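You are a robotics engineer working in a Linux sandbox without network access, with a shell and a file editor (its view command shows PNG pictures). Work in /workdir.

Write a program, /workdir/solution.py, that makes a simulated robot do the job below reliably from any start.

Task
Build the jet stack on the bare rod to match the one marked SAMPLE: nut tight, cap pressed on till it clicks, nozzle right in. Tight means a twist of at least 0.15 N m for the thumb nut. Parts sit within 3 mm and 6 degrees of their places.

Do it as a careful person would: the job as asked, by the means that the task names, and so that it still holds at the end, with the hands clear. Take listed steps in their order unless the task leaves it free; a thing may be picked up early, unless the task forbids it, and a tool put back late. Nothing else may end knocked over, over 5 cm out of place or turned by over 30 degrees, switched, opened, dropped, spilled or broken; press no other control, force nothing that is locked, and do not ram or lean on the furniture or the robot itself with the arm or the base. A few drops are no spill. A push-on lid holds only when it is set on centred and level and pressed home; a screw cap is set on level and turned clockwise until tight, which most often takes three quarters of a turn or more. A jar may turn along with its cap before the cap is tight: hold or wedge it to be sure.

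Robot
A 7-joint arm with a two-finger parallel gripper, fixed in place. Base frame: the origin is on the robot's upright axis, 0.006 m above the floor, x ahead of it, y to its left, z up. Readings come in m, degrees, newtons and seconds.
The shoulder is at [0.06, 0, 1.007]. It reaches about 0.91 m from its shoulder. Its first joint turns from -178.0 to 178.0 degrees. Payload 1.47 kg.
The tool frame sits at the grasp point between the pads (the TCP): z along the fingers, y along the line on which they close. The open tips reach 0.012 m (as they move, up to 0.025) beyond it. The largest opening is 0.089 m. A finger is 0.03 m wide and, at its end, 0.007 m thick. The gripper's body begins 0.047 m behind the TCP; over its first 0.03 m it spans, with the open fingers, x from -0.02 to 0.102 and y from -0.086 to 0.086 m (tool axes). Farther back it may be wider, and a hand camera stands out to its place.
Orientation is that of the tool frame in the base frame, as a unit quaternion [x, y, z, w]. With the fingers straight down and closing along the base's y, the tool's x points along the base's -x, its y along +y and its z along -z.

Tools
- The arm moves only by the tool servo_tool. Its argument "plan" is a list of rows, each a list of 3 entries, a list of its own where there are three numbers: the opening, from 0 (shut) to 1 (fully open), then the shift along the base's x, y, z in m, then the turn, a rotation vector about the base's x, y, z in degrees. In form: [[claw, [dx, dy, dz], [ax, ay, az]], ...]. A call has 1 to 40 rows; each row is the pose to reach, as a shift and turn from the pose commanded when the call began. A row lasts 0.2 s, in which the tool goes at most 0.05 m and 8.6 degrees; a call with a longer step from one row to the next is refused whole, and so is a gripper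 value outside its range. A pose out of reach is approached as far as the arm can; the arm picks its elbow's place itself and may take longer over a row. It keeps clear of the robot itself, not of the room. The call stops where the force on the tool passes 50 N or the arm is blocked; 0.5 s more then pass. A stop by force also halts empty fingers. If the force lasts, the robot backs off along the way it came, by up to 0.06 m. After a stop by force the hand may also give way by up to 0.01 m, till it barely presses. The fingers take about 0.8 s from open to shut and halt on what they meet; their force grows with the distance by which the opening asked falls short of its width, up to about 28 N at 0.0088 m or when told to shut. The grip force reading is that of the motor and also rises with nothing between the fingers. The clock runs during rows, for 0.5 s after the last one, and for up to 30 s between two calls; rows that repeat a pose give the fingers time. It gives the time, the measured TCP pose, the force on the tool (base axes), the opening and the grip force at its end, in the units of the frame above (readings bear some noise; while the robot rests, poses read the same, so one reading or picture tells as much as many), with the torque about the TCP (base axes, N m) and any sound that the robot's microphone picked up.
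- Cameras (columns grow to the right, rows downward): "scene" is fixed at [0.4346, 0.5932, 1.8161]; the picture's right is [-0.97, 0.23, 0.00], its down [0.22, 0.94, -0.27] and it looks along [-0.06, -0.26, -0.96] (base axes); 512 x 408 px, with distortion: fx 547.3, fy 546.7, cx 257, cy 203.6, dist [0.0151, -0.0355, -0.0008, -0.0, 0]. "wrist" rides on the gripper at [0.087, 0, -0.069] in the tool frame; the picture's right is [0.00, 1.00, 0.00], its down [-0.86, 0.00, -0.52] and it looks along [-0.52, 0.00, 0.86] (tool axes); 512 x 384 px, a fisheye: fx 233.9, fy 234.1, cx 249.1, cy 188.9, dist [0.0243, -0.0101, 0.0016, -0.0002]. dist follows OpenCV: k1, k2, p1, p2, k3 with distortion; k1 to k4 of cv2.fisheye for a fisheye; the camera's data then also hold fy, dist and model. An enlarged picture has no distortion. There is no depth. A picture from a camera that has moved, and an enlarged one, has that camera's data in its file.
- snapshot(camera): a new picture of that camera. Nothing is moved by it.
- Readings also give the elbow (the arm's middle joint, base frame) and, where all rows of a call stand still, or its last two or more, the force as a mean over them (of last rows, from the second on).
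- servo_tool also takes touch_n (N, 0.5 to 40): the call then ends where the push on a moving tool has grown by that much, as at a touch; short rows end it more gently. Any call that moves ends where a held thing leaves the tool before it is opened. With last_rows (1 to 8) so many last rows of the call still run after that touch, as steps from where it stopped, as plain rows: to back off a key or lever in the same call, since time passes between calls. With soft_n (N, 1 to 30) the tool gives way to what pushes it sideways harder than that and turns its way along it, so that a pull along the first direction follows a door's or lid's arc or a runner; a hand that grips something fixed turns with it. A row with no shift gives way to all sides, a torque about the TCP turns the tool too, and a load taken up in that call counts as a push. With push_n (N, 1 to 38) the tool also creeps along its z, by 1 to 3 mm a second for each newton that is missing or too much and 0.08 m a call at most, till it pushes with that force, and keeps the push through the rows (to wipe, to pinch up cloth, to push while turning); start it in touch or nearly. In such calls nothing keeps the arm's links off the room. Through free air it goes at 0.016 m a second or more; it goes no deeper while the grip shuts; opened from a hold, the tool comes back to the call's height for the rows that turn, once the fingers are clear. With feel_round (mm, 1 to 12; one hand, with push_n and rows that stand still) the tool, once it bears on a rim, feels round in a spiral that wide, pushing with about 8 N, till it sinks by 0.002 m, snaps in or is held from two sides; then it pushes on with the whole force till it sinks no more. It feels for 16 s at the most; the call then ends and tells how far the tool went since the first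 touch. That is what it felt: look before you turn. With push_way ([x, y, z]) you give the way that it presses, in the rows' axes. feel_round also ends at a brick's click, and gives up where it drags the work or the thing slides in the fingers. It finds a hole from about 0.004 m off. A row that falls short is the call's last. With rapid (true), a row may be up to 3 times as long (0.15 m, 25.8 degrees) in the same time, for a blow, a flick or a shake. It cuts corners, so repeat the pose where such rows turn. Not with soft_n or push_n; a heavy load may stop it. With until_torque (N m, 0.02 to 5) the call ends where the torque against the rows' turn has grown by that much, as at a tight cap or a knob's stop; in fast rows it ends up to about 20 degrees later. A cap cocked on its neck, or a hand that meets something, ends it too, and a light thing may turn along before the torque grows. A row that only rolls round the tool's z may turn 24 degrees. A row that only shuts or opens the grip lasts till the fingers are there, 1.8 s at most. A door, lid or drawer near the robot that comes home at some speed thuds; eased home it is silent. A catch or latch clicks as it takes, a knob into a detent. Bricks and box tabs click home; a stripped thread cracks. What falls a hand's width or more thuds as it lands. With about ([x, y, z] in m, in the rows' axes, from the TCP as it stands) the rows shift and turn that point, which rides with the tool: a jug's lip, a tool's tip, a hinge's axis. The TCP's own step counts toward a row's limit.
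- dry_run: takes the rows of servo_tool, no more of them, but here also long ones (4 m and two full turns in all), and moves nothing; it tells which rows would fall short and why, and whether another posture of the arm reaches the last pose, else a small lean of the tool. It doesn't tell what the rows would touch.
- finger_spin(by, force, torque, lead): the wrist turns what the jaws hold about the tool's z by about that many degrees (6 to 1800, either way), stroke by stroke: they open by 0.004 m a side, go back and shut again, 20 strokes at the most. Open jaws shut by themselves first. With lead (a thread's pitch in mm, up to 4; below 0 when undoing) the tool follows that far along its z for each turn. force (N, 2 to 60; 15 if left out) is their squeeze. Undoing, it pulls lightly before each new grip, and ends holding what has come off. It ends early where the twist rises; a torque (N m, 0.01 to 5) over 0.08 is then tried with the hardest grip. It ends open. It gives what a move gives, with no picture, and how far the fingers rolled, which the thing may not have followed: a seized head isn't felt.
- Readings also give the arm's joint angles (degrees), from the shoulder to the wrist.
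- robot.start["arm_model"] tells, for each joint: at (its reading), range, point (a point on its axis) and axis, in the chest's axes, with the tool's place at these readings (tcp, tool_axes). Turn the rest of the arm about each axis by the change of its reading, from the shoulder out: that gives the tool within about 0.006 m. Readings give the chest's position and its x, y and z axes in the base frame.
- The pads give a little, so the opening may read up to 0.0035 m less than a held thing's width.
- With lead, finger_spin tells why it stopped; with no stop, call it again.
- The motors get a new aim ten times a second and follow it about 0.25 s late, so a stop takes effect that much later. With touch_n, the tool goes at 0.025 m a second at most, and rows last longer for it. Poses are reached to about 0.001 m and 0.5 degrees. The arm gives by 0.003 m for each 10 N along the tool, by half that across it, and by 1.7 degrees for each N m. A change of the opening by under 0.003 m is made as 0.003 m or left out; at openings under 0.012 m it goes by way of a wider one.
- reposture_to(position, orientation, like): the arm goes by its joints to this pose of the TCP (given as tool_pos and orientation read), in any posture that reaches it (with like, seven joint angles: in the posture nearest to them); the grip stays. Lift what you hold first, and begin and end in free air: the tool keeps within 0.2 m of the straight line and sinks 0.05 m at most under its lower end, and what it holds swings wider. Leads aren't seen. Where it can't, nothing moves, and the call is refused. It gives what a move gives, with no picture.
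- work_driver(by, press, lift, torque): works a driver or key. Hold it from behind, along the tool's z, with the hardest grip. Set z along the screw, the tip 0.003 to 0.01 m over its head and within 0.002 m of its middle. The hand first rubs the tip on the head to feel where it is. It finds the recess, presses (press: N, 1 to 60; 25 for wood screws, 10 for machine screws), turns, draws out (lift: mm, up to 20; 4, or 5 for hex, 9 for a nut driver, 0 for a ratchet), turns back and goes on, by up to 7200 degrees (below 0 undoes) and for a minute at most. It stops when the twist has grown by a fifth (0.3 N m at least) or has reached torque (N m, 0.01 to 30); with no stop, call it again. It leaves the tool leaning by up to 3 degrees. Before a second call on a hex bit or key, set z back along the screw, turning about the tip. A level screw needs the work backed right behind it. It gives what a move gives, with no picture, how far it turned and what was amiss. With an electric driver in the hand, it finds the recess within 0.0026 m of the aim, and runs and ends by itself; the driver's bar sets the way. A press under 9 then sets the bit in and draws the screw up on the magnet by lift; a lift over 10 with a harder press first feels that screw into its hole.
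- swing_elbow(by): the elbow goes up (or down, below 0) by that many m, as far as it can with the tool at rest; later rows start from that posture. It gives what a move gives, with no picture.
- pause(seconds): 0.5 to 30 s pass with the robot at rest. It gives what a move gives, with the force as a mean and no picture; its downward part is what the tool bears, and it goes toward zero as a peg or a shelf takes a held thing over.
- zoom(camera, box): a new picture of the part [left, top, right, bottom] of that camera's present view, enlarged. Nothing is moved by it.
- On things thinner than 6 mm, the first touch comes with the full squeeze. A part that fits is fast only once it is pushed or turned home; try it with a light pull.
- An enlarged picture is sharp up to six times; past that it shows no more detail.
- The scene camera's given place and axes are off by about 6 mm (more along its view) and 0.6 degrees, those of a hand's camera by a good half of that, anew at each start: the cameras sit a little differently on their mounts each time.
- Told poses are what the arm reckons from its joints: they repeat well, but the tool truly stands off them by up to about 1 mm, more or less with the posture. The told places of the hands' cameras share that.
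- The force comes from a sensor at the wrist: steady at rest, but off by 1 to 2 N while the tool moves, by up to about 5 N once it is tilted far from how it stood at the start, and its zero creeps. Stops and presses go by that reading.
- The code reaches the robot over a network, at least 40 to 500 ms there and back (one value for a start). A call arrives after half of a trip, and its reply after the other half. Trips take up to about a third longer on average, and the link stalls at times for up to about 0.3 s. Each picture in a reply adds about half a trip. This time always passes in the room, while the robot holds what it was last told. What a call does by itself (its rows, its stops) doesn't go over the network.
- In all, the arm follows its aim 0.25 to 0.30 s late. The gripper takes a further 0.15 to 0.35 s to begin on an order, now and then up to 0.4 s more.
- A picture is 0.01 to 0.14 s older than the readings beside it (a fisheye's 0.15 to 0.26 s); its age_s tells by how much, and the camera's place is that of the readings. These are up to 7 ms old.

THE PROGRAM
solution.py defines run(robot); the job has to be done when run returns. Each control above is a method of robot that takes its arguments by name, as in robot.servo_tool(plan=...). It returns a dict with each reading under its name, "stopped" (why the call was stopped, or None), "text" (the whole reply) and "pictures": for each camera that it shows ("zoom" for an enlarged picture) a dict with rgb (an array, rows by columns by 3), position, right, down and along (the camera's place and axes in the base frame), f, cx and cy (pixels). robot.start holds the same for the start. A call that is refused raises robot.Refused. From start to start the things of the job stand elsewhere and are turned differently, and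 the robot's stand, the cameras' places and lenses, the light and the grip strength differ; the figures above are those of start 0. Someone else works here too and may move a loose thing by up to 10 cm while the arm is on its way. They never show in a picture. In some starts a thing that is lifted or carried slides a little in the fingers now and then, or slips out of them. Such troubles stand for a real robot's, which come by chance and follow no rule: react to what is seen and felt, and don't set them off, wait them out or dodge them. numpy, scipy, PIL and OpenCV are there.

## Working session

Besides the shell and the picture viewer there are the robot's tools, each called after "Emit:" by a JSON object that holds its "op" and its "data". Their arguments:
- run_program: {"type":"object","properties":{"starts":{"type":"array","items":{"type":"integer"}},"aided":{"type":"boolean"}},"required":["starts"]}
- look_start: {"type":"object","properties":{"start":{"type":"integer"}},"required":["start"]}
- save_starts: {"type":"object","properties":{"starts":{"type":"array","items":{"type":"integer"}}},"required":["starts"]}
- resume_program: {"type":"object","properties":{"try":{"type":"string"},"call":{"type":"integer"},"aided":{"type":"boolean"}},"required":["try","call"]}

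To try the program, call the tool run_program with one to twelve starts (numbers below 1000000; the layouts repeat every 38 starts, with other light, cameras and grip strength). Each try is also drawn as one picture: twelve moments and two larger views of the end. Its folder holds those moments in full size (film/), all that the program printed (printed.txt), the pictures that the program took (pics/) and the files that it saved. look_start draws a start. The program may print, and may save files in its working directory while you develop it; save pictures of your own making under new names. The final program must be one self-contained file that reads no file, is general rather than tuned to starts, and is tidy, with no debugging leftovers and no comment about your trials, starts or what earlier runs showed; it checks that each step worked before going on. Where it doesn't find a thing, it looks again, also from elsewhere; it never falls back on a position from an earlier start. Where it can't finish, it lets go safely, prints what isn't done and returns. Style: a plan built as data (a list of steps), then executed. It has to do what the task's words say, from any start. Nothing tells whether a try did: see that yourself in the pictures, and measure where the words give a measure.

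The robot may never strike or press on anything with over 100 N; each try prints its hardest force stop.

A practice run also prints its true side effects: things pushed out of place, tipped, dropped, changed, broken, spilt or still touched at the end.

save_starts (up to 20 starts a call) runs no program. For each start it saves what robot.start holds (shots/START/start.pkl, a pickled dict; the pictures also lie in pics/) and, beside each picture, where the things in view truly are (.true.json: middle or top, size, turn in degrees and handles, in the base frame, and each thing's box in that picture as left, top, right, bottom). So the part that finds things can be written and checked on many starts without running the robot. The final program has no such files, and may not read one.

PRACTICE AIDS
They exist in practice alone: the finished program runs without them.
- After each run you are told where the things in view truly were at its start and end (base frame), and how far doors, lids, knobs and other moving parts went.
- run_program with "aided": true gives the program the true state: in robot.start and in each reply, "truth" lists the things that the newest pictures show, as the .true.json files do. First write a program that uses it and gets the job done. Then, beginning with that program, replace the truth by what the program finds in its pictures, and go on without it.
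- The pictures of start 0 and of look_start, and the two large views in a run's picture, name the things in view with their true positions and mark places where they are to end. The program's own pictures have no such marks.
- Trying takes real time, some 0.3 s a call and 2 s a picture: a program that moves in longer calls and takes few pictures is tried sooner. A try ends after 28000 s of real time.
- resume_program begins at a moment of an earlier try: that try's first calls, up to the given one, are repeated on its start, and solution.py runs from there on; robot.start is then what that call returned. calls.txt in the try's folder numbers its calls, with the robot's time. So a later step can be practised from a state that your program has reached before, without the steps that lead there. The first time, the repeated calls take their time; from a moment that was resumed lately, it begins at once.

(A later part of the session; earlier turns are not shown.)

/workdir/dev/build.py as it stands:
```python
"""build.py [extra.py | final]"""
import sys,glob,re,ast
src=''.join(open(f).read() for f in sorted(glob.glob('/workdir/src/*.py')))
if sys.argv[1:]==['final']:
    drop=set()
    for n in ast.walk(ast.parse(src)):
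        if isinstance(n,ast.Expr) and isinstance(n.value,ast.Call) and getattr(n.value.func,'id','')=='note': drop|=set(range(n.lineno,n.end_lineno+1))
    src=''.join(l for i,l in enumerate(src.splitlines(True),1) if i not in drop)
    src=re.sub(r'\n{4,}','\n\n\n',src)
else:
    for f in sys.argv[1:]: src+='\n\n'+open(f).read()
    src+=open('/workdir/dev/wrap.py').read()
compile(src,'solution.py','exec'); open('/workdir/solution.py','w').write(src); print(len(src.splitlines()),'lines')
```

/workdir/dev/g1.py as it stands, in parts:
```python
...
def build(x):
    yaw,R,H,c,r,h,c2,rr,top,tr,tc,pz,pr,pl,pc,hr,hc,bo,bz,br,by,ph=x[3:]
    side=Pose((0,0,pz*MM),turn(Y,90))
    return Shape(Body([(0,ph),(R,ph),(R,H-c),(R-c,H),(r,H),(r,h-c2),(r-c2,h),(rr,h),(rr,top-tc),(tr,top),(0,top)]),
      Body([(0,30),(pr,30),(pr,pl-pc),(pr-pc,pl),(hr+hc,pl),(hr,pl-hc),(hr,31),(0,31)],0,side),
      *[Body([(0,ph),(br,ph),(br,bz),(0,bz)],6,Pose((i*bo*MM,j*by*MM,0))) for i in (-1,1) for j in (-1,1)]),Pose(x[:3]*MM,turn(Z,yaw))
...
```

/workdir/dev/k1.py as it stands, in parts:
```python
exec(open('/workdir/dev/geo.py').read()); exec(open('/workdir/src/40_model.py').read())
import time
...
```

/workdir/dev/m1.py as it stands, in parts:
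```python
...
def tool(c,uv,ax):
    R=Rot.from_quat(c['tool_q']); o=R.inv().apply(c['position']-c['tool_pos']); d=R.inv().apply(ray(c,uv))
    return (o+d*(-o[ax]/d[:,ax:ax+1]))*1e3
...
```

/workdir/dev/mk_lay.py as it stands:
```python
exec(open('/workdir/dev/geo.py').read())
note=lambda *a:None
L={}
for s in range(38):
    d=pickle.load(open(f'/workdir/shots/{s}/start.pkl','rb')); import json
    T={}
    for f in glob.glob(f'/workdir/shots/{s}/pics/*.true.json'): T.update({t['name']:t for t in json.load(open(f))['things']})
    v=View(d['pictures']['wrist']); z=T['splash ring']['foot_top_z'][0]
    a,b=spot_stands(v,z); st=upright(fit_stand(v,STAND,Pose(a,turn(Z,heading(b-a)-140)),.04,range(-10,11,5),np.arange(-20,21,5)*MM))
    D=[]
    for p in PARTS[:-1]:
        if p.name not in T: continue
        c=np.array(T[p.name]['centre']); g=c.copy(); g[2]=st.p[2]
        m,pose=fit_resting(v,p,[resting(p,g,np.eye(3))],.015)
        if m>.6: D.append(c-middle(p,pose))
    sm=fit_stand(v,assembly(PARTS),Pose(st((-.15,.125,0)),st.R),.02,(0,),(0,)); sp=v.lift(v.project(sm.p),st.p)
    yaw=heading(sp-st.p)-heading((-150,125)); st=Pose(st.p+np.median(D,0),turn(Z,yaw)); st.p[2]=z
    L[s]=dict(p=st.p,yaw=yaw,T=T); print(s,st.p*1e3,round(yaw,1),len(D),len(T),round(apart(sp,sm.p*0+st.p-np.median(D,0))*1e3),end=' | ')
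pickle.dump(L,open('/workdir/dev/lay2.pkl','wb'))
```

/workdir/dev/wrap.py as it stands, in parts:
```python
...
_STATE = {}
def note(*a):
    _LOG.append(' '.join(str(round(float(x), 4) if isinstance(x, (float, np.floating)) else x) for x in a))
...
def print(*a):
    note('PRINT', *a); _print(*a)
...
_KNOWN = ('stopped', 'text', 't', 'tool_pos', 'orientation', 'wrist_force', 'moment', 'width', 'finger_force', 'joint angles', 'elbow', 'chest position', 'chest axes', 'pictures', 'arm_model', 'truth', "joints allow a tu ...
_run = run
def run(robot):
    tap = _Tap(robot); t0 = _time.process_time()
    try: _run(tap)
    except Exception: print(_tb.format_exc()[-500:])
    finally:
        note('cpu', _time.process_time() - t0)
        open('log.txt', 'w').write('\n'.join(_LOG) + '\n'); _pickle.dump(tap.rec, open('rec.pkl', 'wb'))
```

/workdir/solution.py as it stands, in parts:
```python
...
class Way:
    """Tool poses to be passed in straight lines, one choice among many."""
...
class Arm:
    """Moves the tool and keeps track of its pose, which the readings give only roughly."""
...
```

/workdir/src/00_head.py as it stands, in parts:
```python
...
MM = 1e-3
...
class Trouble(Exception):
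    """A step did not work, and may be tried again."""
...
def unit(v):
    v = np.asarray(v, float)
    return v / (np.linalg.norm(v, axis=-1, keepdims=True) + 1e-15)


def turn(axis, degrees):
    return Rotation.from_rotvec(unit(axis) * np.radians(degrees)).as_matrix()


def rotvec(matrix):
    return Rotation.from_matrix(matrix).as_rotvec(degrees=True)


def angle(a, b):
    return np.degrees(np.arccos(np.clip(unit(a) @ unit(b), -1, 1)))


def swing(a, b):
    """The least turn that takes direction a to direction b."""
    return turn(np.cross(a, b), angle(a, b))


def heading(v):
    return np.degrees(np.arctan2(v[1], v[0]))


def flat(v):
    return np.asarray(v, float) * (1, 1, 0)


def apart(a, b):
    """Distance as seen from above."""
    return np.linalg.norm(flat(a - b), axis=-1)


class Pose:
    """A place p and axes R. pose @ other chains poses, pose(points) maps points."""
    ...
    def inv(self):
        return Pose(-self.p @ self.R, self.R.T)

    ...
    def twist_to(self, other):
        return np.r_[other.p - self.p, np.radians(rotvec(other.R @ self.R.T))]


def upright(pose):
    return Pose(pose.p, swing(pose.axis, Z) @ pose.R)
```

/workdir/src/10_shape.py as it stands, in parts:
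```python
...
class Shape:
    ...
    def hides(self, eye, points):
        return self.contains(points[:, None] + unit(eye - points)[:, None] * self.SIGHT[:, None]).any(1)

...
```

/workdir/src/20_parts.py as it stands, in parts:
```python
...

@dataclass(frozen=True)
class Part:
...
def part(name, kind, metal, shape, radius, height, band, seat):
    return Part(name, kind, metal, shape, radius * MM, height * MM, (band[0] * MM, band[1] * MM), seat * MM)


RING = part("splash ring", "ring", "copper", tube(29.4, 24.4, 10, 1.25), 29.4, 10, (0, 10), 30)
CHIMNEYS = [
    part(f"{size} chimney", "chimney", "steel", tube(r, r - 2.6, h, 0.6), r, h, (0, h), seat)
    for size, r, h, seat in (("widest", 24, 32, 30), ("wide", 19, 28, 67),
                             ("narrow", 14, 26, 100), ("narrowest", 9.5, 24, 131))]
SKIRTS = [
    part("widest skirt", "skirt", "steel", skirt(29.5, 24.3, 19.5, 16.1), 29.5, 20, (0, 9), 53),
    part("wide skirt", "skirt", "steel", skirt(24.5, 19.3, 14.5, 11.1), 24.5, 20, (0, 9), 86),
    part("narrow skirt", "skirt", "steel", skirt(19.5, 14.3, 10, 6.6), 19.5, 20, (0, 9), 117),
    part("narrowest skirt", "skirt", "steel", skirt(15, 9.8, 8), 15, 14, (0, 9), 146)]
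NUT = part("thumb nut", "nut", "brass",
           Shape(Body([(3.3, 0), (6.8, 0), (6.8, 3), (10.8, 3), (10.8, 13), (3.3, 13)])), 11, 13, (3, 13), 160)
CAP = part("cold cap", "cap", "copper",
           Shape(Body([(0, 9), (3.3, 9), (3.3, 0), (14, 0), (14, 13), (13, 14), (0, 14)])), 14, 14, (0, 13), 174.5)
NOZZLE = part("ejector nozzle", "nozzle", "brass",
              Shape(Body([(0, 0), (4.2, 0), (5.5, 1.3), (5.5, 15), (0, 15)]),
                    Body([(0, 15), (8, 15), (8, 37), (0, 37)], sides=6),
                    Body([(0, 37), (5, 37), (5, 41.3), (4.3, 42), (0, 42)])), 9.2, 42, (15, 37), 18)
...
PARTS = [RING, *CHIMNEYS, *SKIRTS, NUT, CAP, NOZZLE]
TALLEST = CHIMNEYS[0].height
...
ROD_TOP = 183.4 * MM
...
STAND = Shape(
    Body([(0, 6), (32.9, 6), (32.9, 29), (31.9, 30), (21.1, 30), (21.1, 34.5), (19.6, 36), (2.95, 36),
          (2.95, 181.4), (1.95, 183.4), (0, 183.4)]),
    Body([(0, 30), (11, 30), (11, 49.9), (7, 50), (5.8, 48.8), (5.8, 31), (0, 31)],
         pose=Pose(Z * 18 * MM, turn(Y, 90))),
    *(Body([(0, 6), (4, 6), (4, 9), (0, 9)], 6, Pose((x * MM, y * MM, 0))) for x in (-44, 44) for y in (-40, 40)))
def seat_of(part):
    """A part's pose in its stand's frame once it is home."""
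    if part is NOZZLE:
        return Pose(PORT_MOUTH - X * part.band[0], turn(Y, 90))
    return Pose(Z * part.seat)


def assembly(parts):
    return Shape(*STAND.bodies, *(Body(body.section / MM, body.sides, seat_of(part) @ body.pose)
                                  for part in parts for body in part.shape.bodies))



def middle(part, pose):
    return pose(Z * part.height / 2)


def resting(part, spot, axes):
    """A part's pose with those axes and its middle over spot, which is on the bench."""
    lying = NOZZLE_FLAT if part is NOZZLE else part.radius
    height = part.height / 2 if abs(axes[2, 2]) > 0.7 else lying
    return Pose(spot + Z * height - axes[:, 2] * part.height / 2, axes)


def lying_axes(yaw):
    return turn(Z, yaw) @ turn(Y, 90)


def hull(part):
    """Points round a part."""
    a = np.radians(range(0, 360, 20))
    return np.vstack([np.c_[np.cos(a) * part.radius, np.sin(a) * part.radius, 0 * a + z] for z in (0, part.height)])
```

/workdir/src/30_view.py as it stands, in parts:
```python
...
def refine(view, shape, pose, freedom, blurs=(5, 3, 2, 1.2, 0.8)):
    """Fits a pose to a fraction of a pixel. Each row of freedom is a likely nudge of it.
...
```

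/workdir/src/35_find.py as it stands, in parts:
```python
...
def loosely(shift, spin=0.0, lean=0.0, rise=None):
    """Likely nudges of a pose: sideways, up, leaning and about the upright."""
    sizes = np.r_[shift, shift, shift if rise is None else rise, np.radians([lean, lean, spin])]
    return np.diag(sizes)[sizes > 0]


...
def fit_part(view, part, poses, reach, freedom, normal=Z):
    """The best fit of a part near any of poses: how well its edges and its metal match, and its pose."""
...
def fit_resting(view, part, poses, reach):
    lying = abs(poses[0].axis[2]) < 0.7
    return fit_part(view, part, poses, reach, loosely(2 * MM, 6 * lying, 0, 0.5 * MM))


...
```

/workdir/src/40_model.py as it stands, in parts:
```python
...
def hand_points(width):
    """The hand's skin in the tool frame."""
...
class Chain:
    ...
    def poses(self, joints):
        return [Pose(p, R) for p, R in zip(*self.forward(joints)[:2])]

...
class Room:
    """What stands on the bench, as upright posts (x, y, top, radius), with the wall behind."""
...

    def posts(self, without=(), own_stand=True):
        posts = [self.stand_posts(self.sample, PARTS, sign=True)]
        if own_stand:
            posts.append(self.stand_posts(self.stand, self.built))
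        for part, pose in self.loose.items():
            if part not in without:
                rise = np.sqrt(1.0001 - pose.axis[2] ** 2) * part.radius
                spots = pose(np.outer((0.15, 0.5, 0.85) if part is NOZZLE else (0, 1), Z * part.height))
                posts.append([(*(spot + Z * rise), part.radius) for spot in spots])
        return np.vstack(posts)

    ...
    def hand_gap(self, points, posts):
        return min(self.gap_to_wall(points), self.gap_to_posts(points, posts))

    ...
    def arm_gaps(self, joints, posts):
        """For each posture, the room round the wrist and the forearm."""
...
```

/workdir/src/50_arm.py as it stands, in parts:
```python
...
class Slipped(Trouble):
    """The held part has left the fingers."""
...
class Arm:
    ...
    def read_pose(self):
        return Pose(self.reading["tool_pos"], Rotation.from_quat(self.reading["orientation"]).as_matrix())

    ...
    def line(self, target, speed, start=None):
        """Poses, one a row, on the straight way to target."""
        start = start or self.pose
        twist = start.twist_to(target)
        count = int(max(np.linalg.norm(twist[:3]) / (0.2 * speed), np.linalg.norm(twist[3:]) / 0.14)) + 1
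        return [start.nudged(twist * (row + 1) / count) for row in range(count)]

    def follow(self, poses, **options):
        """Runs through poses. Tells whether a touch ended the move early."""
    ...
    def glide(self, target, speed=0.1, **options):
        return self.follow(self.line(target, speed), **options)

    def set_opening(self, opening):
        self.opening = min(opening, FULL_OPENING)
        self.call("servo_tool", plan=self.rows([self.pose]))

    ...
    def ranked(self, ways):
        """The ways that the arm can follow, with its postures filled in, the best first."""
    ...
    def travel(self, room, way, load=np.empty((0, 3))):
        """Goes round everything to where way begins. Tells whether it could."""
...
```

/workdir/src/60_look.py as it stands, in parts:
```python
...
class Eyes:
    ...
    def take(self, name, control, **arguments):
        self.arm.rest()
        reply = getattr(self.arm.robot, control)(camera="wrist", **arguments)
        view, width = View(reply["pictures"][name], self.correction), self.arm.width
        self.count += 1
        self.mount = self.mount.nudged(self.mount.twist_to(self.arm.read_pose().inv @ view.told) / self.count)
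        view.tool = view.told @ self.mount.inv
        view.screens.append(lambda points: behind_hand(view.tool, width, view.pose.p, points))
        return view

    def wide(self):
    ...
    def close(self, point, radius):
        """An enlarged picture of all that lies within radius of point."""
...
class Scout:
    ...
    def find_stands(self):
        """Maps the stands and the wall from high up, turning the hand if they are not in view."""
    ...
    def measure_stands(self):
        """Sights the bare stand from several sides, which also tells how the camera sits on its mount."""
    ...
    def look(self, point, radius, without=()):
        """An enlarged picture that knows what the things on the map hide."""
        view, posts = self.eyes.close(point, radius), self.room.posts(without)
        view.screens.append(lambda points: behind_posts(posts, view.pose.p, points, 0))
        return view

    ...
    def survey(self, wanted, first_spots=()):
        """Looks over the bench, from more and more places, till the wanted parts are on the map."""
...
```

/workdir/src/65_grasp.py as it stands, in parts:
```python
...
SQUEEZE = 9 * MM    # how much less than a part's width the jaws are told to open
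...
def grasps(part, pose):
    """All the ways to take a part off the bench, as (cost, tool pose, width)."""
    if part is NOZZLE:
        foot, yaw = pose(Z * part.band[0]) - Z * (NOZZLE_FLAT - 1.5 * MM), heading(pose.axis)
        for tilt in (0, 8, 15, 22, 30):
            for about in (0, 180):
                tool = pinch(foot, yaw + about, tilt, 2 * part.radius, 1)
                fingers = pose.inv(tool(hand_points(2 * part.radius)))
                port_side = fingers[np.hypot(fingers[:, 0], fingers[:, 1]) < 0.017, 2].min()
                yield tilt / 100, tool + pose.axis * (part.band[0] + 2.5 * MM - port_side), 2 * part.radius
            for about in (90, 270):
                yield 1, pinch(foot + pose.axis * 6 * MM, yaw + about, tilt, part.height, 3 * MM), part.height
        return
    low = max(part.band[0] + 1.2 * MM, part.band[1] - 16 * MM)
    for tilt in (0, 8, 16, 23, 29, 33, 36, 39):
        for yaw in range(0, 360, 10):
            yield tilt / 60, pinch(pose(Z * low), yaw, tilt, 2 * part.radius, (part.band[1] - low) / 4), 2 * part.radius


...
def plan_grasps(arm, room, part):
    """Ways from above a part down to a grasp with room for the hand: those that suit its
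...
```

```bash
cd /workdir && sed -i 's/^    sm=fit_stand.*$/    yaw=heading(st.R[:,0])/; s/^    yaw=heading(sp-st.p)-heading((-150,125)); /    /; s/,round(apart(sp,sm.p\*0+st.p-np.median(D,0))\*1e3)//; s/print(s,st.p\*1e3,/print(s,(st.p*1e3).round(),/' dev/mk_lay.py && python dev/mk_lay.py && cat >> dev/geo.py <<'E'
def layout(s):
    """(arm, room) of a saved start, from the truth."""
    import types
    L=pickle.load(open('/workdir/dev/lay2.pkl','rb'))[s]; d=pickle.load(open(f'/workdir/shots/{s}/start.pkl','rb'))
    arm=Arm(types.SimpleNamespace(start=d)); st=Pose(L['p'],turn(Z,L['yaw'])); room=Room(arm.chain,st,st@Pose((-.15,.125,0)),-.216,.177)
    for p in PARTS:
        t=L['T'].get(p.name)
        if t: room.loose[p]=resting(p,np.r_[t['centre'][:2],st.p[2]],lying_axes(t['yaw']) if p is NOZZLE else np.eye(3))
    return arm,room
E
cat > dev/p1.py <<'E'
exec(open('/workdir/dev/geo.py').read())
import time
for s in range(int(sys.argv[1]),38,2):
    arm,room=layout(s); o=[]; t0=time.time()
    for p in [RING]+[x for pr in zip(CHIMNEYS,SKIRTS) for x in pr]+[NUT,CAP,NOZZLE]:
        if p in room.loose:
            w=plan_grasps(arm,room,p)
            o.append('  NONE ' if not w else '%2.0f/%4.1f'%(angle(w[0].poses[1].axis,-Z),w[0].cost)); del room.loose[p]
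        else: o.append('   ?   ')
        room.built.append(p)
    print('%2d'%s,*o,'t%.0f'%(time.time()-t0))
E
export OMP_NUM_THREADS=1; python dev/p1.py 0 > /tmp/a & python dev/p1.py 1 >/tmp/b; wait; echo; sort -n /tmp/a /tmp/b
```

```text
0 [337. 463. 734.] -3.4 7 12 | 1 [ 444. -244.  733.] -102.7 6 12 | 2 [416. 437. 743.] -35.7 10 12 | 3 [391. 325. 738.] -44.2 5 12 | 4 [559. 288. 735.] -46.7 10 12 | 5 [476. 212. 743.] -58.9 10 12 | 6 [606. 345. 747.] -46.6 7 12 | 7 [266. 416. 734.] -32.7 6 12 | 8 [485. 267. 746.] -45.3 6 12 | 9 [418. 281. 737.] -56.1 9 12 | 10 [ 566. -162.  732.] -96.9 9 12 | 11 [647.   9. 735.] -87.9 11 12 | 12 [353. 484. 738.] -36.2 6 12 | 13 [526. 264. 738.] -58.7 9 12 | 14 [572. 312. 734.] -52.0 7 12 | 15 [418. 315. 747.] -32.8 9 12 | 16 [447. 331. 735.] -42.5 11 12 | 17 [481. 357. 744.] -39.6 10 12 | 18 [407. 438. 748.] -37.3 9 12 | 19 [418. 546. 739.] -38.0 5 12 | 20 [517. 218. 749.] -54.5 9 12 | 21 [588.  99. 736.] -105.0 11 12 | 22 [507. 435. 748.] -48.8 8 12 | 23 [349. 375. 730.] -38.8 7 12 | 24 [449. 222. 741.] -55.3 11 12 | 25 [515. 258. 748.] -48.0 9 12 | 26 [381. 513. 731.] -34.2 7 12 | 27 [184. 520. 739.] 9.7 7 12 | 28 [477. 406. 733.] -43.9 11 12 | 29 [528. 293. 747.] -48.3 7 12 | 30 [447. 281. 739.] -57.5 8 12 | 31 [554. 183. 748.] -54.0 10 12 | 32 [569. 306. 743.] -47.1 7 12 | 33 [280. 486. 747.] -54.1 11 12 | 34 [469. 311. 738.] -48.5 8 12 | 35 [572. 251. 740.] -54.9 8 12 | 36 [566. 291. 744.] -55.7 10 12 | 37 [460. 438. 736.] -41.6 11 12 | 
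 0 39/ 1.7 36/ 1.2 39/ 1.8 39/ 2.2 33/ 1.2 23/ 0.9  8/ 0.5  0/ 0.4 16/ 0.8  0/ 0.4 29/ 1.4  8/ 0.5 t6
 1 39/ 1.7 36/ 1.0 39/ 1.7 29/ 0.9 33/ 1.1 23/ 0.8 23/ 1.9  0/ 0.5 29/ 4.0  0/ 0.4 16/ 0.7  0/ 0.5 t6
 2 39/ 1.7 36/ 1.0 39/ 1.7 29/ 0.9 33/ 1.1 23/ 0.8  8/ 1.5  0/ 0.7  0/ 0.4  0/ 0.4  0/ 0.4  0/ 0.4 t7
 3 39/ 1.7 36/ 1.0 39/ 1.7 29/ 0.9 33/ 1.3 23/ 0.8 16/ 0.8  8/ 1.2 33/ 1.1  0/ 0.4  8/ 0.7  0/ 0.5 t6
 4 39/ 1.7 36/ 1.7 39/ 1.9 29/ 1.2 33/ 1.5 23/ 0.8 23/ 1.5  0/ 0.4  8/ 1.0  0/ 0.4  8/ 0.6 15/ 1.5 t6
 5 39/ 1.7 36/ 1.1 39/ 1.7 33/ 1.7 36/ 1.4   NONE   8/ 0.6  8/ 0.5  0/ 0.5  0/ 0.4  0/ 0.4 30/ 1.3 t7
 6 39/ 1.7 36/ 1.0 39/ 1.8 29/ 1.0 33/ 1.1 23/ 0.9  8/ 0.5   NONE   0/ 0.4  0/ 1.1 23/ 1.0 22/ 1.9 t6
 7 39/ 1.7 36/ 1.1 39/ 1.9 29/ 1.0 33/ 1.1 23/ 0.8  8/ 0.7  8/ 2.2  0/ 0.4  0/ 0.5  0/ 0.4  0/ 0.4 t7
 8 39/ 1.8 36/ 1.3 39/ 1.7 29/ 0.9 33/ 1.2 23/ 0.8  8/ 0.6  0/ 0.4  0/ 0.4  0/ 0.4 23/ 1.1  0/ 0.4 t6
 9 39/ 1.8 36/ 1.2 39/ 1.7 29/ 0.9 33/ 1.2 23/ 0.9 23/ 3.1  0/ 0.5   NONE   0/ 0.9  0/ 0.4 22/13.6 t7
10 39/ 1.9 36/ 1.1 39/ 1.7 29/ 0.9 33/ 1.3 39/ 2.8  8/ 0.6  0/ 0.4  0/ 0.4  0/ 0.6 23/ 1.3 15/12.5 t6
11 39/ 1.9 36/ 1.1 39/ 1.7 29/ 1.0 33/ 1.2 23/ 0.8  8/ 1.0  0/ 0.4  0/ 0.5  0/ 0.4  0/ 0.4 15/13.2 t6
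12 39/ 1.7 36/ 1.0 39/ 1.7 29/ 1.3 33/ 1.1 23/ 1.0  8/ 0.5 16/ 1.0   NONE   0/ 0.4  0/ 0.5 30/ 1.3 t6
13 39/ 1.8 36/ 1.2   NONE  29/ 0.9 33/ 1.2 23/ 1.0  8/ 0.6  0/ 0.5 23/ 1.3  0/ 0.4  0/ 0.4 22/11.9 t7
14 39/ 1.7 23/33.6 39/ 1.8 29/ 1.3 33/ 1.1 23/ 1.0 16/ 0.8  0/ 0.4  0/ 0.4  0/ 0.4 16/ 0.7  0/ 0.4 t6
15 39/ 1.7 36/ 1.1 39/ 1.8 29/ 1.5 33/ 1.1 23/ 0.9  8/ 0.9  0/ 0.7 39/22.9  0/ 0.4  0/ 0.4  0/ 0.5 t7
16 39/ 1.7 39/ 2.9 39/ 1.8 29/ 1.4 33/ 1.1 23/ 2.4  8/ 0.6 16/ 1.2  0/ 0.9  0/ 0.4  0/ 0.4  0/ 0.7 t7
17 39/ 1.8 23/12.5 39/ 1.9 29/ 1.0 33/ 1.2 23/ 0.9  8/ 0.6  8/ 1.8  0/ 0.8  0/ 0.4  0/ 0.4 15/11.8 t7
18 39/ 1.7 36/ 1.0 39/ 1.7 29/ 1.0 33/ 1.1 23/ 1.1  8/ 0.5  0/ 0.4  0/ 0.4  0/ 0.4 16/ 1.0  0/ 0.4 t6
19 39/ 1.7 36/ 1.8 39/ 2.3 29/ 0.9 33/ 1.1 23/ 1.3  8/ 0.6 16/ 0.8  8/ 0.5  0/ 0.4 16/ 0.7 22/12.4 t6
20 39/ 1.8 36/ 1.1 39/ 2.0 29/ 0.9 33/ 1.2 23/ 0.9  8/ 0.6  0/ 0.4  0/ 0.5  0/ 0.4  0/ 0.5  8/ 0.6 t6
21 39/ 1.7 36/ 1.1 39/ 2.8 29/ 1.1 33/27.1 23/ 0.8 23/ 2.9  0/ 0.7  0/ 0.4  0/ 1.5  0/ 0.4 15/ 1.4 t6
22 39/ 1.7 36/ 1.0 39/ 1.7 29/ 0.9 33/ 1.1 23/ 0.8  8/ 0.5  0/ 0.7 23/ 1.9  0/ 0.4  0/ 0.4  0/ 1.0 t6
23 39/ 1.8 36/ 1.1 39/ 1.8 29/ 1.0 33/ 1.2 23/ 0.9  8/ 0.6  0/ 0.4  8/ 1.3  0/ 0.6  0/ 0.4 30/ 1.0 t7
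24 39/ 1.7 36/ 1.1 39/ 1.7 29/ 1.2 33/ 1.1 23/ 0.8  8/ 0.7  0/ 0.4 23/ 0.8  0/ 0.4  0/ 0.4  0/ 0.4 t6
25 39/ 1.8 36/ 1.8 39/ 1.8 29/ 0.9 33/ 1.1 23/ 1.1  8/ 0.8  8/ 0.6 16/ 0.7 23/11.0  0/ 0.4 15/ 0.9 t6
26 39/ 1.8 36/ 1.0 39/ 1.8 29/ 0.9 33/ 1.1 23/ 0.8  8/ 0.5  0/ 0.4  0/ 0.6  0/ 0.4 29/ 1.3 30/ 2.4 t6
27 39/ 1.7 36/ 1.0  0/10.9 29/ 1.1 33/ 1.1 23/ 0.9  8/ 0.6  8/ 0.5  8/ 0.5  0/ 0.4  0/ 0.4   NONE  t6
28 39/ 1.7 36/ 1.1 39/ 2.0 29/ 0.9 16/13.0 23/ 0.8  8/ 0.8  0/ 0.4 23/ 1.7  0/ 0.4 16/ 0.6 22/11.8 t6
29 39/ 1.7 36/ 1.2 39/ 1.7 29/ 1.4 33/ 1.1 23/ 0.8  8/ 0.6  0/ 0.4  8/ 0.6 29/11.3 16/ 0.7  0/ 0.5 t6
30 39/ 1.7 36/ 1.5 39/ 1.8 29/ 0.9 33/ 1.1 23/ 0.8  8/ 0.9  0/ 0.4   NONE   0/ 0.4  0/ 0.4  0/ 0.7 t7
31 39/ 1.8 36/ 1.9 39/ 1.8 29/ 1.2 33/ 1.2 23/ 0.9  8/ 0.9 23/ 1.0  0/ 0.5  0/ 0.5 23/ 1.1  0/ 0.5 t6
32 39/ 1.7 36/ 1.2 39/ 2.5 33/ 1.6 33/ 1.1 23/ 0.8  8/ 0.6  0/ 0.5 16/ 1.4  0/ 0.7  0/ 0.4 15/ 0.6 t6
33 39/ 2.1 36/ 1.0 39/ 1.7 29/24.7 16/12.6 23/ 0.8 23/ 2.5  0/ 0.4  0/ 0.4  0/ 0.4  8/ 0.5  0/ 0.6 t6
34 39/ 1.7 36/ 1.1 39/ 1.8 29/ 1.0 33/ 1.1 23/ 0.9  8/ 0.5  0/ 0.6  8/ 0.6 23/11.0  8/ 0.5  0/ 0.4 t6
35 39/ 1.8 36/ 1.2 39/ 1.8 29/ 1.1 33/ 1.2 23/ 0.8 16/ 0.7  0/ 0.4  0/ 0.5  0/ 0.4  0/ 0.5 15/ 0.7 t7
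36 39/ 1.8 36/ 1.1 39/ 1.8 29/ 1.3 33/ 1.2 23/ 0.9  8/ 0.6  0/ 0.4  0/ 0.8  0/ 0.4 36/ 2.2  0/ 0.5 t6
37 39/ 1.7 36/ 2.6 39/ 1.7 29/ 1.6 33/ 1.1 23/ 1.1 23/ 1.0  0/ 0.7  0/ 0.4  0/ 0.4  0/ 0.4  0/ 0.5 t6
```

```bash
cd /workdir && cat > src/70_job.py <<'E'


# ---------------------------------------------------------------- handling the parts

class Fitter(Scout):
    """Picks the parts up and fits them."""

    def __init__(self, robot):
        super().__init__(robot)
        self.held, self.held_width = None, 0.0

    def pick(self, part):
        arm, room = self.arm, self.room
        self.survey([part])
        for way in plan_grasps(arm, room, part)[:12]:
            arm.opening = way.width + 10 * MM
            if arm.travel(room, way):
                break
        else:
            raise Trouble(f"the hand cannot get at the {part.name}")
        was = room.loose[part]
        view = self.look(middle(part, was), part.radius + 0.02, without=(part,))
        match, pose = fit_resting(view, part, [was], 0.015)
        note("pick", part.name, way.cost, angle(way.poses[1].axis, -Z), match, (pose.p - was.p) * 1e3)
        if match < 0.5 or apart(pose.p, was.p) > 4 * MM:
            del room.loose[part]
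            raise Trouble(f"the {part.name} is not where it was")
        pose.p[2] = resting(part, room.stand.p, pose.R).p[2]
        held = way.poses[1].inv @ was
        if self.descend(pose @ held.inv, slow=4 * MM):
            raise Trouble("the hand met something")
        arm.set_opening(way.width - SQUEEZE)
        self.held, self.held_width = held, way.width
        del room.loose[part]
        arm.glide(arm.pose + Z * (TALLEST + 0.016), 0.08)
        self.check_hold(part)

    def descend(self, target, slow, touch=3.0):
        arm = self.arm
        over = Pose(np.r_[target.p[:2], arm.pose.p[2]], target.R)
        near = target + Z * min(slow, arm.pose.p[2] - target.p[2])
        arm.glide(over, 0.05)
        return arm.follow(arm.line(near, 0.025) + arm.line(target, 0.006, near), touch_n=touch)

    def check_hold(self, part):
        arm = self.arm
        if arm.width < self.held_width - 6 * MM:
            self.held = None
            raise Slipped(f"the {part.name} is not in the fingers")
        view = self.eyes.close(middle(part, arm.pose @ self.held), max(part.radius, part.height / 2) + 0.012)
        x, y, z = view.tool.R.T
        freedom = np.array([[*x * 2 * MM, 0, 0, 0], [*y * 0.5 * MM, 0, 0, 0], [*z * 2 * MM, 0, 0, 0],
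                            [0, 0, 0, *x * 0.01], [0, 0, 0, *y * 0.06], [0, 0, 0, *z * 0.01]])
        match, pose = fit_part(view, part, [view.tool @ self.held], 0.01, freedom, y)
        held = view.tool.inv @ pose
        note("held", part.name, match, "shift", (held.p - self.held.p) * 1e3, "turn", rotvec(swing(self.held.axis, held.axis)), "w", arm.width * 1e3)
        if match < 0.4:
            raise Trouble(f"the {part.name} does not sit well in the fingers")
        self.held = held

    def sight_stand(self, part):
        room = self.room
        view = self.look(room.stand(Z * 0.05), 0.06, without=(STAND,))
        carried = view.tool @ self.held if self.held else None
        if carried:
            view.screens.append(lambda points: part.shape.hides(carried.inv(view.pose.p), carried.inv(points)))
        match, stand = refine(view, assembly(room.built), room.stand, loosely(1 * MM, 0.3, 0, 0.5 * MM))
        note("stand", match, (stand.p - room.stand.p) * 1e3)
        return stand

    def bring_over_rod(self, part):
        arm, room = self.arm, self.room
        seats = [Pose(room.stand(Z * part.seat), turn(Z, yaw)) @ self.held.inv for yaw in range(0, 360, 10)]
        ways = [Way(0, [seat + Z * (ROD_TOP + 0.016 - part.seat), seat, seat + seat.axis * -0.06]) for seat in seats]
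        posts, skin = room.posts(without=(STAND,)), hand_points(self.held_width + 10 * MM)
        ways = arm.ranked(ways)
        for way in ways:
            gap = min(*(room.hand_gap(pose(skin), posts) for pose in way.poses), room.arm_gaps(way.postures, posts).min())
            way.cost += 20 * MM / gap if gap > 5 * MM else np.inf
        for way in sorted(ways, key=lambda way: way.cost)[:8]:
            if np.isfinite(way.cost) and arm.travel(room, way, self.held(hull(part))):
                return
        raise Trouble("the hand cannot get over the rod")

    def tool_for(self, place):
        """The tool pose that has the held part upright at place."""
        carried = self.arm.pose @ self.held
        return Pose(place, upright(carried).R) @ self.held.inv

    def set_on(self, part):
        arm, room = self.arm, self.room
        self.bring_over_rod(part)
        stand = self.sight_stand(part)
        self.check_hold(part)
        touched = False
        if part.kind not in ("ring", "chimney"):
            touched = self.descend(self.tool_for(stand(Z * (ROD_TOP - 0.013))), slow=0.016, touch=4)
        if not touched:
            touched = self.descend(self.tool_for(stand(Z * (part.seat - 3 * MM))), slow=0.016, touch=4)
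        note("set_on", touched, ((arm.read_pose() @ self.held).p - stand(Z * part.seat)) * 1e3, arm.force)

    def stack(self, part):
        arm, room = self.arm, self.room
        self.pick(part)
        self.set_on(part)
        arm.set_opening(self.held_width + 10 * MM)
        self.held = None
        arm.glide(arm.pose + arm.pose.axis * -0.06, 0.06)
        view = self.look(room.stand(Z * (part.seat + part.height / 2)), part.radius + 0.015, without=(STAND,))
        match, pose = fit_part(view, part, [room.stand @ seat_of(part)], 0.012, loosely(1 * MM, 0, 2, 2 * MM), unit(flat(view.pose.axis)))
        note("seated", part.name, match, (pose.p - room.stand(Z * part.seat)) * 1e3, angle(pose.axis, Z))
        room.built.append(part)
E
python - <<'E'
s=open('/workdir/src/40_model.py').read()
s=s.replace("def posts(self, without=(), own_stand=True):","def posts(self, without=()):").replace("if own_stand:","if STAND not in without:")
open('/workdir/src/40_model.py','w').write(s)
s=open('/workdir/src/20_parts.py').read()
s=s.replace("@dataclass(frozen=True)","@dataclass(frozen=True, eq=False)")
open('/workdir/src/20_parts.py','w').write(s)
s=open('/workdir/src/60_look.py').read()
s=s.replace('''        view.tool = view.told @ self.mount.inv
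''','''        view.tool = view.told @ self.mount.inv
        note("   track", self.arm.pose.twist_to(view.tool) * (1e3, 1e3, 1e3, 57.3, 57.3, 57.3))
        self.arm.pose = view.tool
''')
open('/workdir/src/60_look.py','w').write(s)
s=open('/workdir/dev/wrap.py').read()
s=s.replace("_run = run\n",'''def mark(f, tag):
    r = f.room; P = lambda p: p and (p.p, p.R)
    _STATE[tag] = dict(call=len(f.arm.robot.rec) - 1 + (_RESUME['call'] if _RESUME else 0), stand=P(r.stand), sample=P(r.sample), front=r.front, wall=r.wall, loose={p.name: P(v) for p, v in r.loose.items()}, built=[p.name for p in r.built],
        corr=P(f.eyes.correction), mount=P(f.eyes.mount), held=P(f.held), held_width=f.held_width, opening=f.arm.opening, pose=P(f.arm.pose), start=f.arm.robot.rec[0][2] if not _RESUME else _RESUME['start'])
    note('MARK', tag, _STATE[tag]['call'])
def restore(robot):
    d = _RESUME; N = {p.name: p for p in PARTS}; P = lambda p: p and Pose(*p)
    robot.start = dict(d['start'], **{k: v for k, v in robot.start.items() if k not in ('pictures', 'arm_model')}); robot.start['pictures']['wrist']['rgb'] = np.zeros((384, 512, 3))
    f = Fitter(robot); f.room = r = Room(f.arm.chain, P(d['stand']), P(d['sample']), d['front'], d['wall'])
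    r.loose = {N[k]: P(v) for k, v in d['loose'].items()}; r.built = [N[k] for k in d['built']]
    f.eyes.correction, f.eyes.mount, f.eyes.count = P(d['corr']), P(d['mount']), 30
    f.held, f.held_width, f.arm.opening, f.arm.pose = P(d['held']), d['held_width'], d['opening'], P(d['pose'])
    note("calib", r.stand.p * 1e3, heading(r.stand.R[:, 0]), f.eyes.correction.p * 1e3, rotvec(f.eyes.correction.R), 0); note("room ", r.front, r.wall)
    return f
_run = run
''').replace("_pickle.dump(tap.rec, open('rec.pkl', 'wb'))","_pickle.dump(tap.rec, open('rec.pkl', 'wb')); _pickle.dump(_STATE, open('state.pkl', 'wb'))")
open('/workdir/dev/wrap.py','w').write(s)
s=open('/workdir/dev/build.py').read()
s=s.replace("    for f in sys.argv[1:]: src+='\\n\\n'+open(f).read()\n","""    src+='\\n_RESUME = None\\n'
    for f in sys.argv[1:]:
        if ':' in f:
            import pickle,base64
            d,tag=f.split(':'); st=pickle.load(open(f'/workdir/runs/{d}/state.pkl','rb'))[tag]; st['start']['pictures']['wrist'].pop('rgb',None); print('resume',d,'call',st['call'])
            src+=f'import pickle, base64\\n_RESUME = pickle.loads(base64.b64decode({base64.b64encode(pickle.dumps(st))!r}))\\n'
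        else: src+='\\n\\n'+open(f).read()
""")
open('/workdir/dev/build.py','w').write(s)
E
sed -i 's/for tilt in (0, 8, 16, 23, 29, 33, 36, 39):/for tilt in (0, 8, 16, 23, 29, 33, 36, 39, 42):/' src/65_grasp.py
cat > dev/x3.py <<'E'
def run(robot):
    f=Fitter(robot); f.find_stands(); f.measure_stands(); f.survey(PARTS)
    for p in [RING]+[x for pr in zip(CHIMNEYS,SKIRTS) for x in pr]:
        mark(f,p.name.replace(' ','_')); f.stack(p)
    mark(f,'nut'); f.pick(NUT); f.set_on(NUT); mark(f,'nut_on')
E
python dev/build.py dev/x3.py
```

```text
1360 lines
```

Emit:
{"op": "run_program", "data": {"starts": [0], "aided": true}}

```text
start 0: the program ran to its end; ended at 444 s after 230 calls; force stops 0; side effects: none; picture: runs/014_start0/film.png
truly, at the start (base frame, m): splash ring middle [0.337, 0.352, 0.739], turned 84.0 degrees; widest chimney middle [0.157, 0.491, 0.75], turned -150.0 degrees; widest skirt middle [0.447, 0.535, 0.744], turned -155.0 degrees; wide chimney middle [0.303, 0.589, 0.748], turned -175.0 degrees; wide skirt middle [0.066, 0.42, 0.744], turned -11.0 degrees; narrow chimney middle [0.139, 0.35, 0.747], turned -159.0 degrees; narrow skirt middle [0.618, 0.366, 0.744], turned -126.0 degrees; narrowest chimney middle [0.192, 0.41, 0.746], turned 67.0 degrees; narrowest skirt middle [0.067, 0.345, 0.741], turned 87.0 degrees; ejector nozzle middle [0.533, 0.467, 0.742], turned 0.0 degrees; thumb nut middle [0.47, 0.384, 0.741], turned 54.0 degrees; cold cap middle [0.724, 0.417, 0.741], turned -17.0 degrees
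truly, at the end (base frame, m): splash ring middle [0.337, 0.464, 0.769], turned 75.0 degrees; widest chimney middle [0.338, 0.464, 0.78], turned -170.0 degrees; widest skirt middle [0.338, 0.464, 0.797], turned -135.0 degrees; wide skirt middle [0.338, 0.464, 0.83], turned -81.0 degrees; narrow skirt middle [0.337, 0.464, 0.861], turned -81.0 degrees; narrowest skirt middle [0.337, 0.464, 0.887], turned 7.0 degrees; ejector nozzle middle [0.533, 0.467, 0.742], turned 0.0 degrees; thumb nut middle [0.46, 0.414, 0.741], turned -32.0 degrees; cold cap middle [0.724, 0.417, 0.741], turned -17.0 degrees
~~~~^^^^^
  File "solution.py", line 1221, in pick
    arm.glide(arm.pose + Z * (TALLEST + 0.016), 0.08)
    ~~~~~~~~~^^^^^^^^^^^^^^^^^^^^^^^^^^^^^^^^^^^^^^^^
  File "solution.py", line 893, in glide
    return self.follow(self.line(target, speed), **options)
           ~~~~~~~~~~~^^^^^^^^^^^^^^^^^^^^^^^^^^^^^^^^^^^^^
  File "solution.py", line 885, in follow
    raise Trouble(stopped)
<run_path>.Trouble: stopped in row 4: the held thing left the tool; the commanded pose is now the measured one
```

```bash
cd /workdir && sed -n '/^room/,$p' runs/014_start0/log.txt | grep -v 'pause\|zoom' | cut -c1-200 | head -90
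```

```text
room [-149.87  124.55    0.  ] [-0. -0. -0.] -0.216 0.176
  #24 servo_tool {'rows': 11, 'd': [-118.3, 10.8, 114.2]} t 45.9 p [ 334.   409.4 1035.1] F [ 0.1 -0.1  0. ] M [ 0.02  0.02 -0.01] w 88.8 0.1 J [ 60   2  -4 103   0  74 150]  
  #26 snapshot {}
   track [-0.01 -0.42  0.19  0.06 -0.1   0.28]
   track [0.02 0.   0.01 0.01 0.   0.  ]
scan [   5.82 -114.03    0.  ] splash ring 0.7665
   track [ 0.02 -0.1  -0.   -0.   -0.    0.  ]
scan [103.64  72.02   0.  ] widest skirt 0.7155
   track [0.01 0.1  0.   0.   0.   0.01]
scan [134.33 -73.75   0.  ] thumb nut 0.8461
   track [0.   0.   0.01 0.   0.   0.01]
scan [-145.7   -62.24   -0.  ] narrowest chimney 0.7397
   track [ 0.01 -0.01 -0.   -0.    0.    0.  ]
scan [-44.05 129.56  -0.  ] wide chimney 0.8461
   track [ 0.01  0.    0.01  0.   -0.    0.  ]
scan [-189.82   22.15   -0.  ] widest chimney 0.8053
   track [ 0.1 -0.1 -0.  -0.   0.   0. ]
scan [193.78  10.65   0.  ] ejector nozzle 0.8462
   track [-0.09  0.1   0.01  0.    0.    0.  ]
scan [-195.57 -127.45   -0.  ] narrow chimney 0.7651
   track [ 0.01 -0.    0.    0.    0.    0.  ]
scan [-262.7   -64.16   -0.  ] wide skirt 0.7084
  #36 servo_tool {'rows': 9, 'd': [264.2, -96.0, -32.1]} t 65.9 p [ 598.4  313.6 1002.7] F [0.2 0.  0. ] M [0.01 0.03 0.  ] w 88.8 0.0 J [ 38  26 -13  79  12  71 132]  
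  #38 snapshot {}
   track [ 0.22  0.03 -0.34 -0.15  0.06 -0.17]
   track [-0.    0.   -0.01 -0.    0.01  0.  ]
scan [286.1  -85.64   0.  ] narrow skirt 0.7949
   track [-0.    0.01  0.    0.    0.01 -0.  ]
scan [387.17 -28.44   0.  ] cold cap 0.8514
  #41 servo_tool {'rows': 18, 'd': [-539.2, 123.7, 32.3]} t 76.0 p [  59.   437.2 1035.3] F [0.3 0.2 0.2] M [-0.03  0.05  0.  ] w 88.8 0.1 J [ 71  -9  18 115   3  74 136]  
  #43 snapshot {}
   track [-0.08 -0.08  0.5   0.05  0.06 -0.18]
   track [0.   0.01 0.   0.   0.01 0.  ]
scan [-262.04 -135.59   -0.  ] narrowest skirt 0.798
MARK splash_ring 44
  #45 servo_tool {'rows': 13, 'd': [281.0, -88.1, -226.8]} t 84.1 p [340.8 349.2 808.1] F [0.  0.1 0.3] M [-0.03 -0.03  0.  ] w 68.8 0.0 J [ 46  20 -11 124  49  60  40]  
   track [ 0.24  0.04 -0.21 -0.09 -0.05  0.28]
pick splash ring 1.74 39.0 0.7807 [-0.08 -0.29 -0.14]
  #48 servo_tool {'rows': 1, 'd': [-0.3, -0.3, 0.0]} t 87.5 p [340.7 349.3 808.3] F [ 0.   0.2 -0.1] M [-0.01  0.01  0.01] w 68.8 0.0 J [ 46  19 -11 125  50  60  40]  
  #49 servo_tool {'touch_n': 3.0, 'rows': 13, 'd': [0.0, 0.0, -47.5]} t 91.0 p [340.1 349.1 760.9] F [ 0.  -0.1  0. ] M [ 0.   -0.01  0.  ] w 68.8 0.2 J [ 45  26  -9 124  54  56  35]  
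  #50 servo_tool {'rows': 1, 'd': [0.0, 0.0, 0.0]} t 92.7 p [340.  349.  760.9] F [0.3 0.  0. ] M [ 0.04 -0.02 -0.02] w 58.8 23.3 J [ 45  26  -9 124  54  56  35] {'mean force': [0.07, -0.08, 0.05]} 
  #51 servo_tool {'rows': 4, 'd': [0.0, 0.0, 48.0]} t 94.4 p [339.7 348.2 808.2] F [ 0.   0.4 -0.8] M [-0.03  0.01  0.02] w 58.8 22.6 J [ 45  19 -10 125  49  60  41]  
   track [-0.14 -0.21 -0.36 -0.07 -0.06 -0.24]
held splash ring 0.7791 shift [ 0.29 -0.05  0.23] turn [-0.12  0.02  0.1 ] w 58.8
  #54 servo_tool {'rows': 8, 'd': [0.2, 111.6, 152.1]} t 99.0 p [339.5 460.8 961.1] F [-0.1  0.2 -0.7] M [-0.03 -0.02  0.01] w 58.8 23.2 J [ 50  11  -5 111  46  63  71]  
   track [-0.4   0.44  0.59 -0.1  -0.04  0.13]
stand 0.7282 [-0.46  0.26 -0.44]
   track [ 0.    0.    0.01  0.    0.   -0.  ]
held splash ring 0.8047 shift [ 0.01  0.01 -0.  ] turn [ 0.01 -0.03 -0.01] w 58.8
  #58 servo_tool {'rows': 1, 'd': [-0.0, -0.1, 0.0]} t 102.8 p [339.7 460.5 961.2] F [-0.2  0.2 -0.7] M [-0.03 -0.03  0.01] w 58.8 23.1 J [ 50  11  -5 111  46  63  71]  
  #59 servo_tool {'touch_n': 4, 'rows': 40, 'd': [0.0, 0.0, -166.6]} t 111.8 p [340.5 460.7 794.4] F [-0.2  0.2 -0.7] M [-0.02 -0.04  0.  ] w 58.8 23.4 J [ 51  28  -5 114  59  50  52]  
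  #60 servo_tool {'touch_n': 4, 'rows': 6, 'd': [0.0, 0.0, -6.9]} t 113.9 p [340.1 460.7 790.5] F [0.  0.2 0.3] M [-0.03 -0.04 -0.01] w 58.8 23.0 J [ 51  29  -4 114  59  50  52] {'stopped in row 6': "
set_on True [ 0.32  0.25 -0.04] [0.  0.2 0.3]
  #61 servo_tool {'rows': 1, 'd': [0.0, 0.0, 0.0]} t 115.5 p [340.  460.6 790.4] F [0.  0.2 0. ] M [-0.02  0.    0.02] w 69.1 0.0 J [ 50  29  -4 115  60  50  51] {'mean force': [-0.06, 0.2, 0.19]} 
  #62 servo_tool {'rows': 6, 'd': [24.2, -28.9, 46.6]} t 117.6 p [364.5 430.9 837.3] F [-0.3  0.  -0.5] M [ 0.03 -0.01 -0.03] w 69.1 0.0 J [ 48  22  -7 116  54  56  54]  
   track [ 0.4  -0.14  0.01  0.41 -0.13  0.  ]
seated splash ring 0.668 [ 0.08  0.48 -0.3 ] 0.1573
MARK widest_chimney 64
  #65 servo_tool {'rows': 12, 'd': [-201.6, 55.2, -12.6]} t 123.8 p [162.8 486.6 824.1] F [ 0.2 -0.1  0.1] M [0.   0.01 0.02] w 58.0 0.1 J [ 60  15   8 129  57  39  61]  
   track [ 0.03 -0.23 -0.12 -0.    0.17  0.  ]
pick widest chimney 1.022 36.0 0.807 [-0.18  0.05 -0.02]
  #68 servo_tool {'rows': 1, 'd': [-0.2, 0.3, 0.0]} t 126.9 p [162.9 486.5 824.4] F [ 0.3 -0.2  0.2] M [0.01 0.02 0.01] w 58.0 0.1 J [ 60  15   8 129  57  39  61]  
  #69 servo_tool {'touch_n': 3.0, 'rows': 13, 'd': [0.0, 0.0, -47.6]} t 130.4 p [162.9 486.9 777.3] F [ 0.2 -0.1 -0.1] M [0.02 0.02 0.01] w 58.0 0.1 J [ 62  22   7 128  63  36  53]  
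  #70 servo_tool {'rows': 1, 'd': [0.0, 0.0, 0.0]} t 132.1 p [162.1 486.9 777.1] F [0.1 0.1 0.1] M [-0.05  0.01  0.03] w 47.5 24.6 J [ 62  22   7 128  63  36  54] {'mean force': [0.08, 0.0, 0.16]} 
  #71 servo_tool {'rows': 4, 'd': [0.0, 0.0, 48.0]} t 133.8 p [162.6 486.4 825.4] F [ 0.1  0.1 -0.1] M [-0.01 -0.01  0.01] w 47.5 24.6 J [ 62  15   6 129  58  40  61]  
   track [-0.24 -0.25  0.22 -0.09 -0.05 -0.02]
held widest chimney 0.7371 shift [ 0.68 -0.12  0.18] turn [ 0.17  0.15 -0.12] w 47.5
  #74 servo_tool {'rows': 10, 'd': [178.4, -28.5, 151.7]} t 138.8 p [340.8 458.  977. ] F [ 0.1  0.1 -0.2] M [-0.01  0.    0.01] w 47.5 25.2 J [ 50   6  -4 115  44  56  82]  
   track [ 0.05 -0.05  0.28  0.07  0.01  0.28]
stand 0.6591 [-0.3  -0.08 -0.17]
   track [-0.    0.   -0.11  0.    0.    0.  ]
held widest chimney 0.7521 shift [-0.05 -0.03  0.08] turn [ 0.   -0.02 -0.  ] w 47.5
  #78 servo_tool {'rows': 1, 'd': [-0.3, -0.1, 0.0]} t 142.8 p [340.8 458.  976.9] F [ 0.   0.2 -0.1] M [-0.03 -0.02  0.01] w 47.5 24.7 J [ 50   6  -4 115  44  56  82]  
  #79 servo_tool {'touch_n': 4, 'rows': 40, 'd': [0.0, 0.0, -165.9]} t 151.8 p [340.4 458.3 810.7] F [-0.4  0.1 -0.3] M [-0.01 -0.07 -0.02] w 47.5 25.1 J [ 51  23  -2 120  60  42  61]  
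  #80 servo_tool {'touch_n': 4, 'rows': 6, 'd': [0.0, 0.0, -6.9]} t 154.0 p [340.7 458.4 807.3] F [-0.2  0.   0.3] M [-0.01 -0.04  0.01] w 47.5 24.2 J [ 51  23  -2 120  60  41  61] {'stopped in row 6'
set_on True [0.16 0.64 0.  ] [-0.2  0.   0.3]
  #81 servo_tool {'rows': 1, 'd': [0.0, 0.0, 0.0]} t 155.5 p [340.7 458.4 807.3] F [-0.1  0.2 -0.2] M [ 0.   -0.02  0.02] w 57.6 0.0 J [ 51  23  -2 120  60  41  61] {'mean force': [-0.15, 0.18, -0.09]
  #82 servo_tool {'rows': 6, 'd': [18.0, -30.5, 48.5]} t 157.7 p [358.5 427.4 855.7] F [ 0.2  0.1 -0.1] M [0.01 0.02 0.03] w 57.6 0.0 J [ 49  16  -5 122  54  47  65]  
   track [ 0.33  0.24 -0.28 -0.12  0.03 -0.31]
seated widest chimney 0.6776 [-0.03  0.4  -0.45] 0.0921
MARK widest_skirt 84
  #85 servo_tool {'rows': 8, 'd': [90.2, 103.5, -46.7]} t 163.0 p [448.9 531.4 809. ] F [ 0.1 -0.1  0.3] M [-0.01  0.    0.01] w 68.8 0.1 J [46 43 -3 88 53 52 69]  
   track [-0.48  0.31  0.16 -0.11 -0.13  0.09]
pick widest skirt 1.6409 39.0 0.8155 [ 0.06  0.15 -0.46]
  #88 servo_tool {'rows': 1, 'd': [0.5, -0.2, 0.0]} t 166.2 p [449.4 531.1 808.9] F [0.  0.3 0.3] M [-0.06 -0.03  0.02] w 68.8 0.0 J [46 43 -3 88 53 52 69]  
  #89 servo_tool {'touch_n': 3.0, 'rows': 13, 'd': [0.0, 0.0, -48.3]} t 169.7 p [449.5 531.  760.9] F [-0.1  0.2  0. ] M [-0.02 -0.03  0.01] w 68.8 0.0 J [46 49 -3 86 56 50 64]  
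  #90 servo_tool {'rows': 1, 'd': [0.0, 0.0, 0.0]} t 171.2 p [449.5 531.  760.7] F [-0.1  0.2  0.1] M [-0.04 -0.03  0.02] w 58.8 23.2 J [46 49 -3 86 56 50 65] {'mean force': [-0.03, 0.27, 0.13]} 
  #91 servo_tool {'rows': 4, 'd': [0.0, 0.0, 48.0]} t 172.9 p [449.3 530.5 808.3] F [-0.2  0.2 -0.7] M [-0.01 -0.03 -0.01] w 58.8 23.4 J [46 43 -4 88 54 53 68]  
   track [ 0.27 -0.54 -0.23  0.02  0.34  0.09]
held widest skirt 0.7254 shift [ 0.13 -0.12  0.62] turn [ 0.3   0.14 -0.24] w 58.8
```

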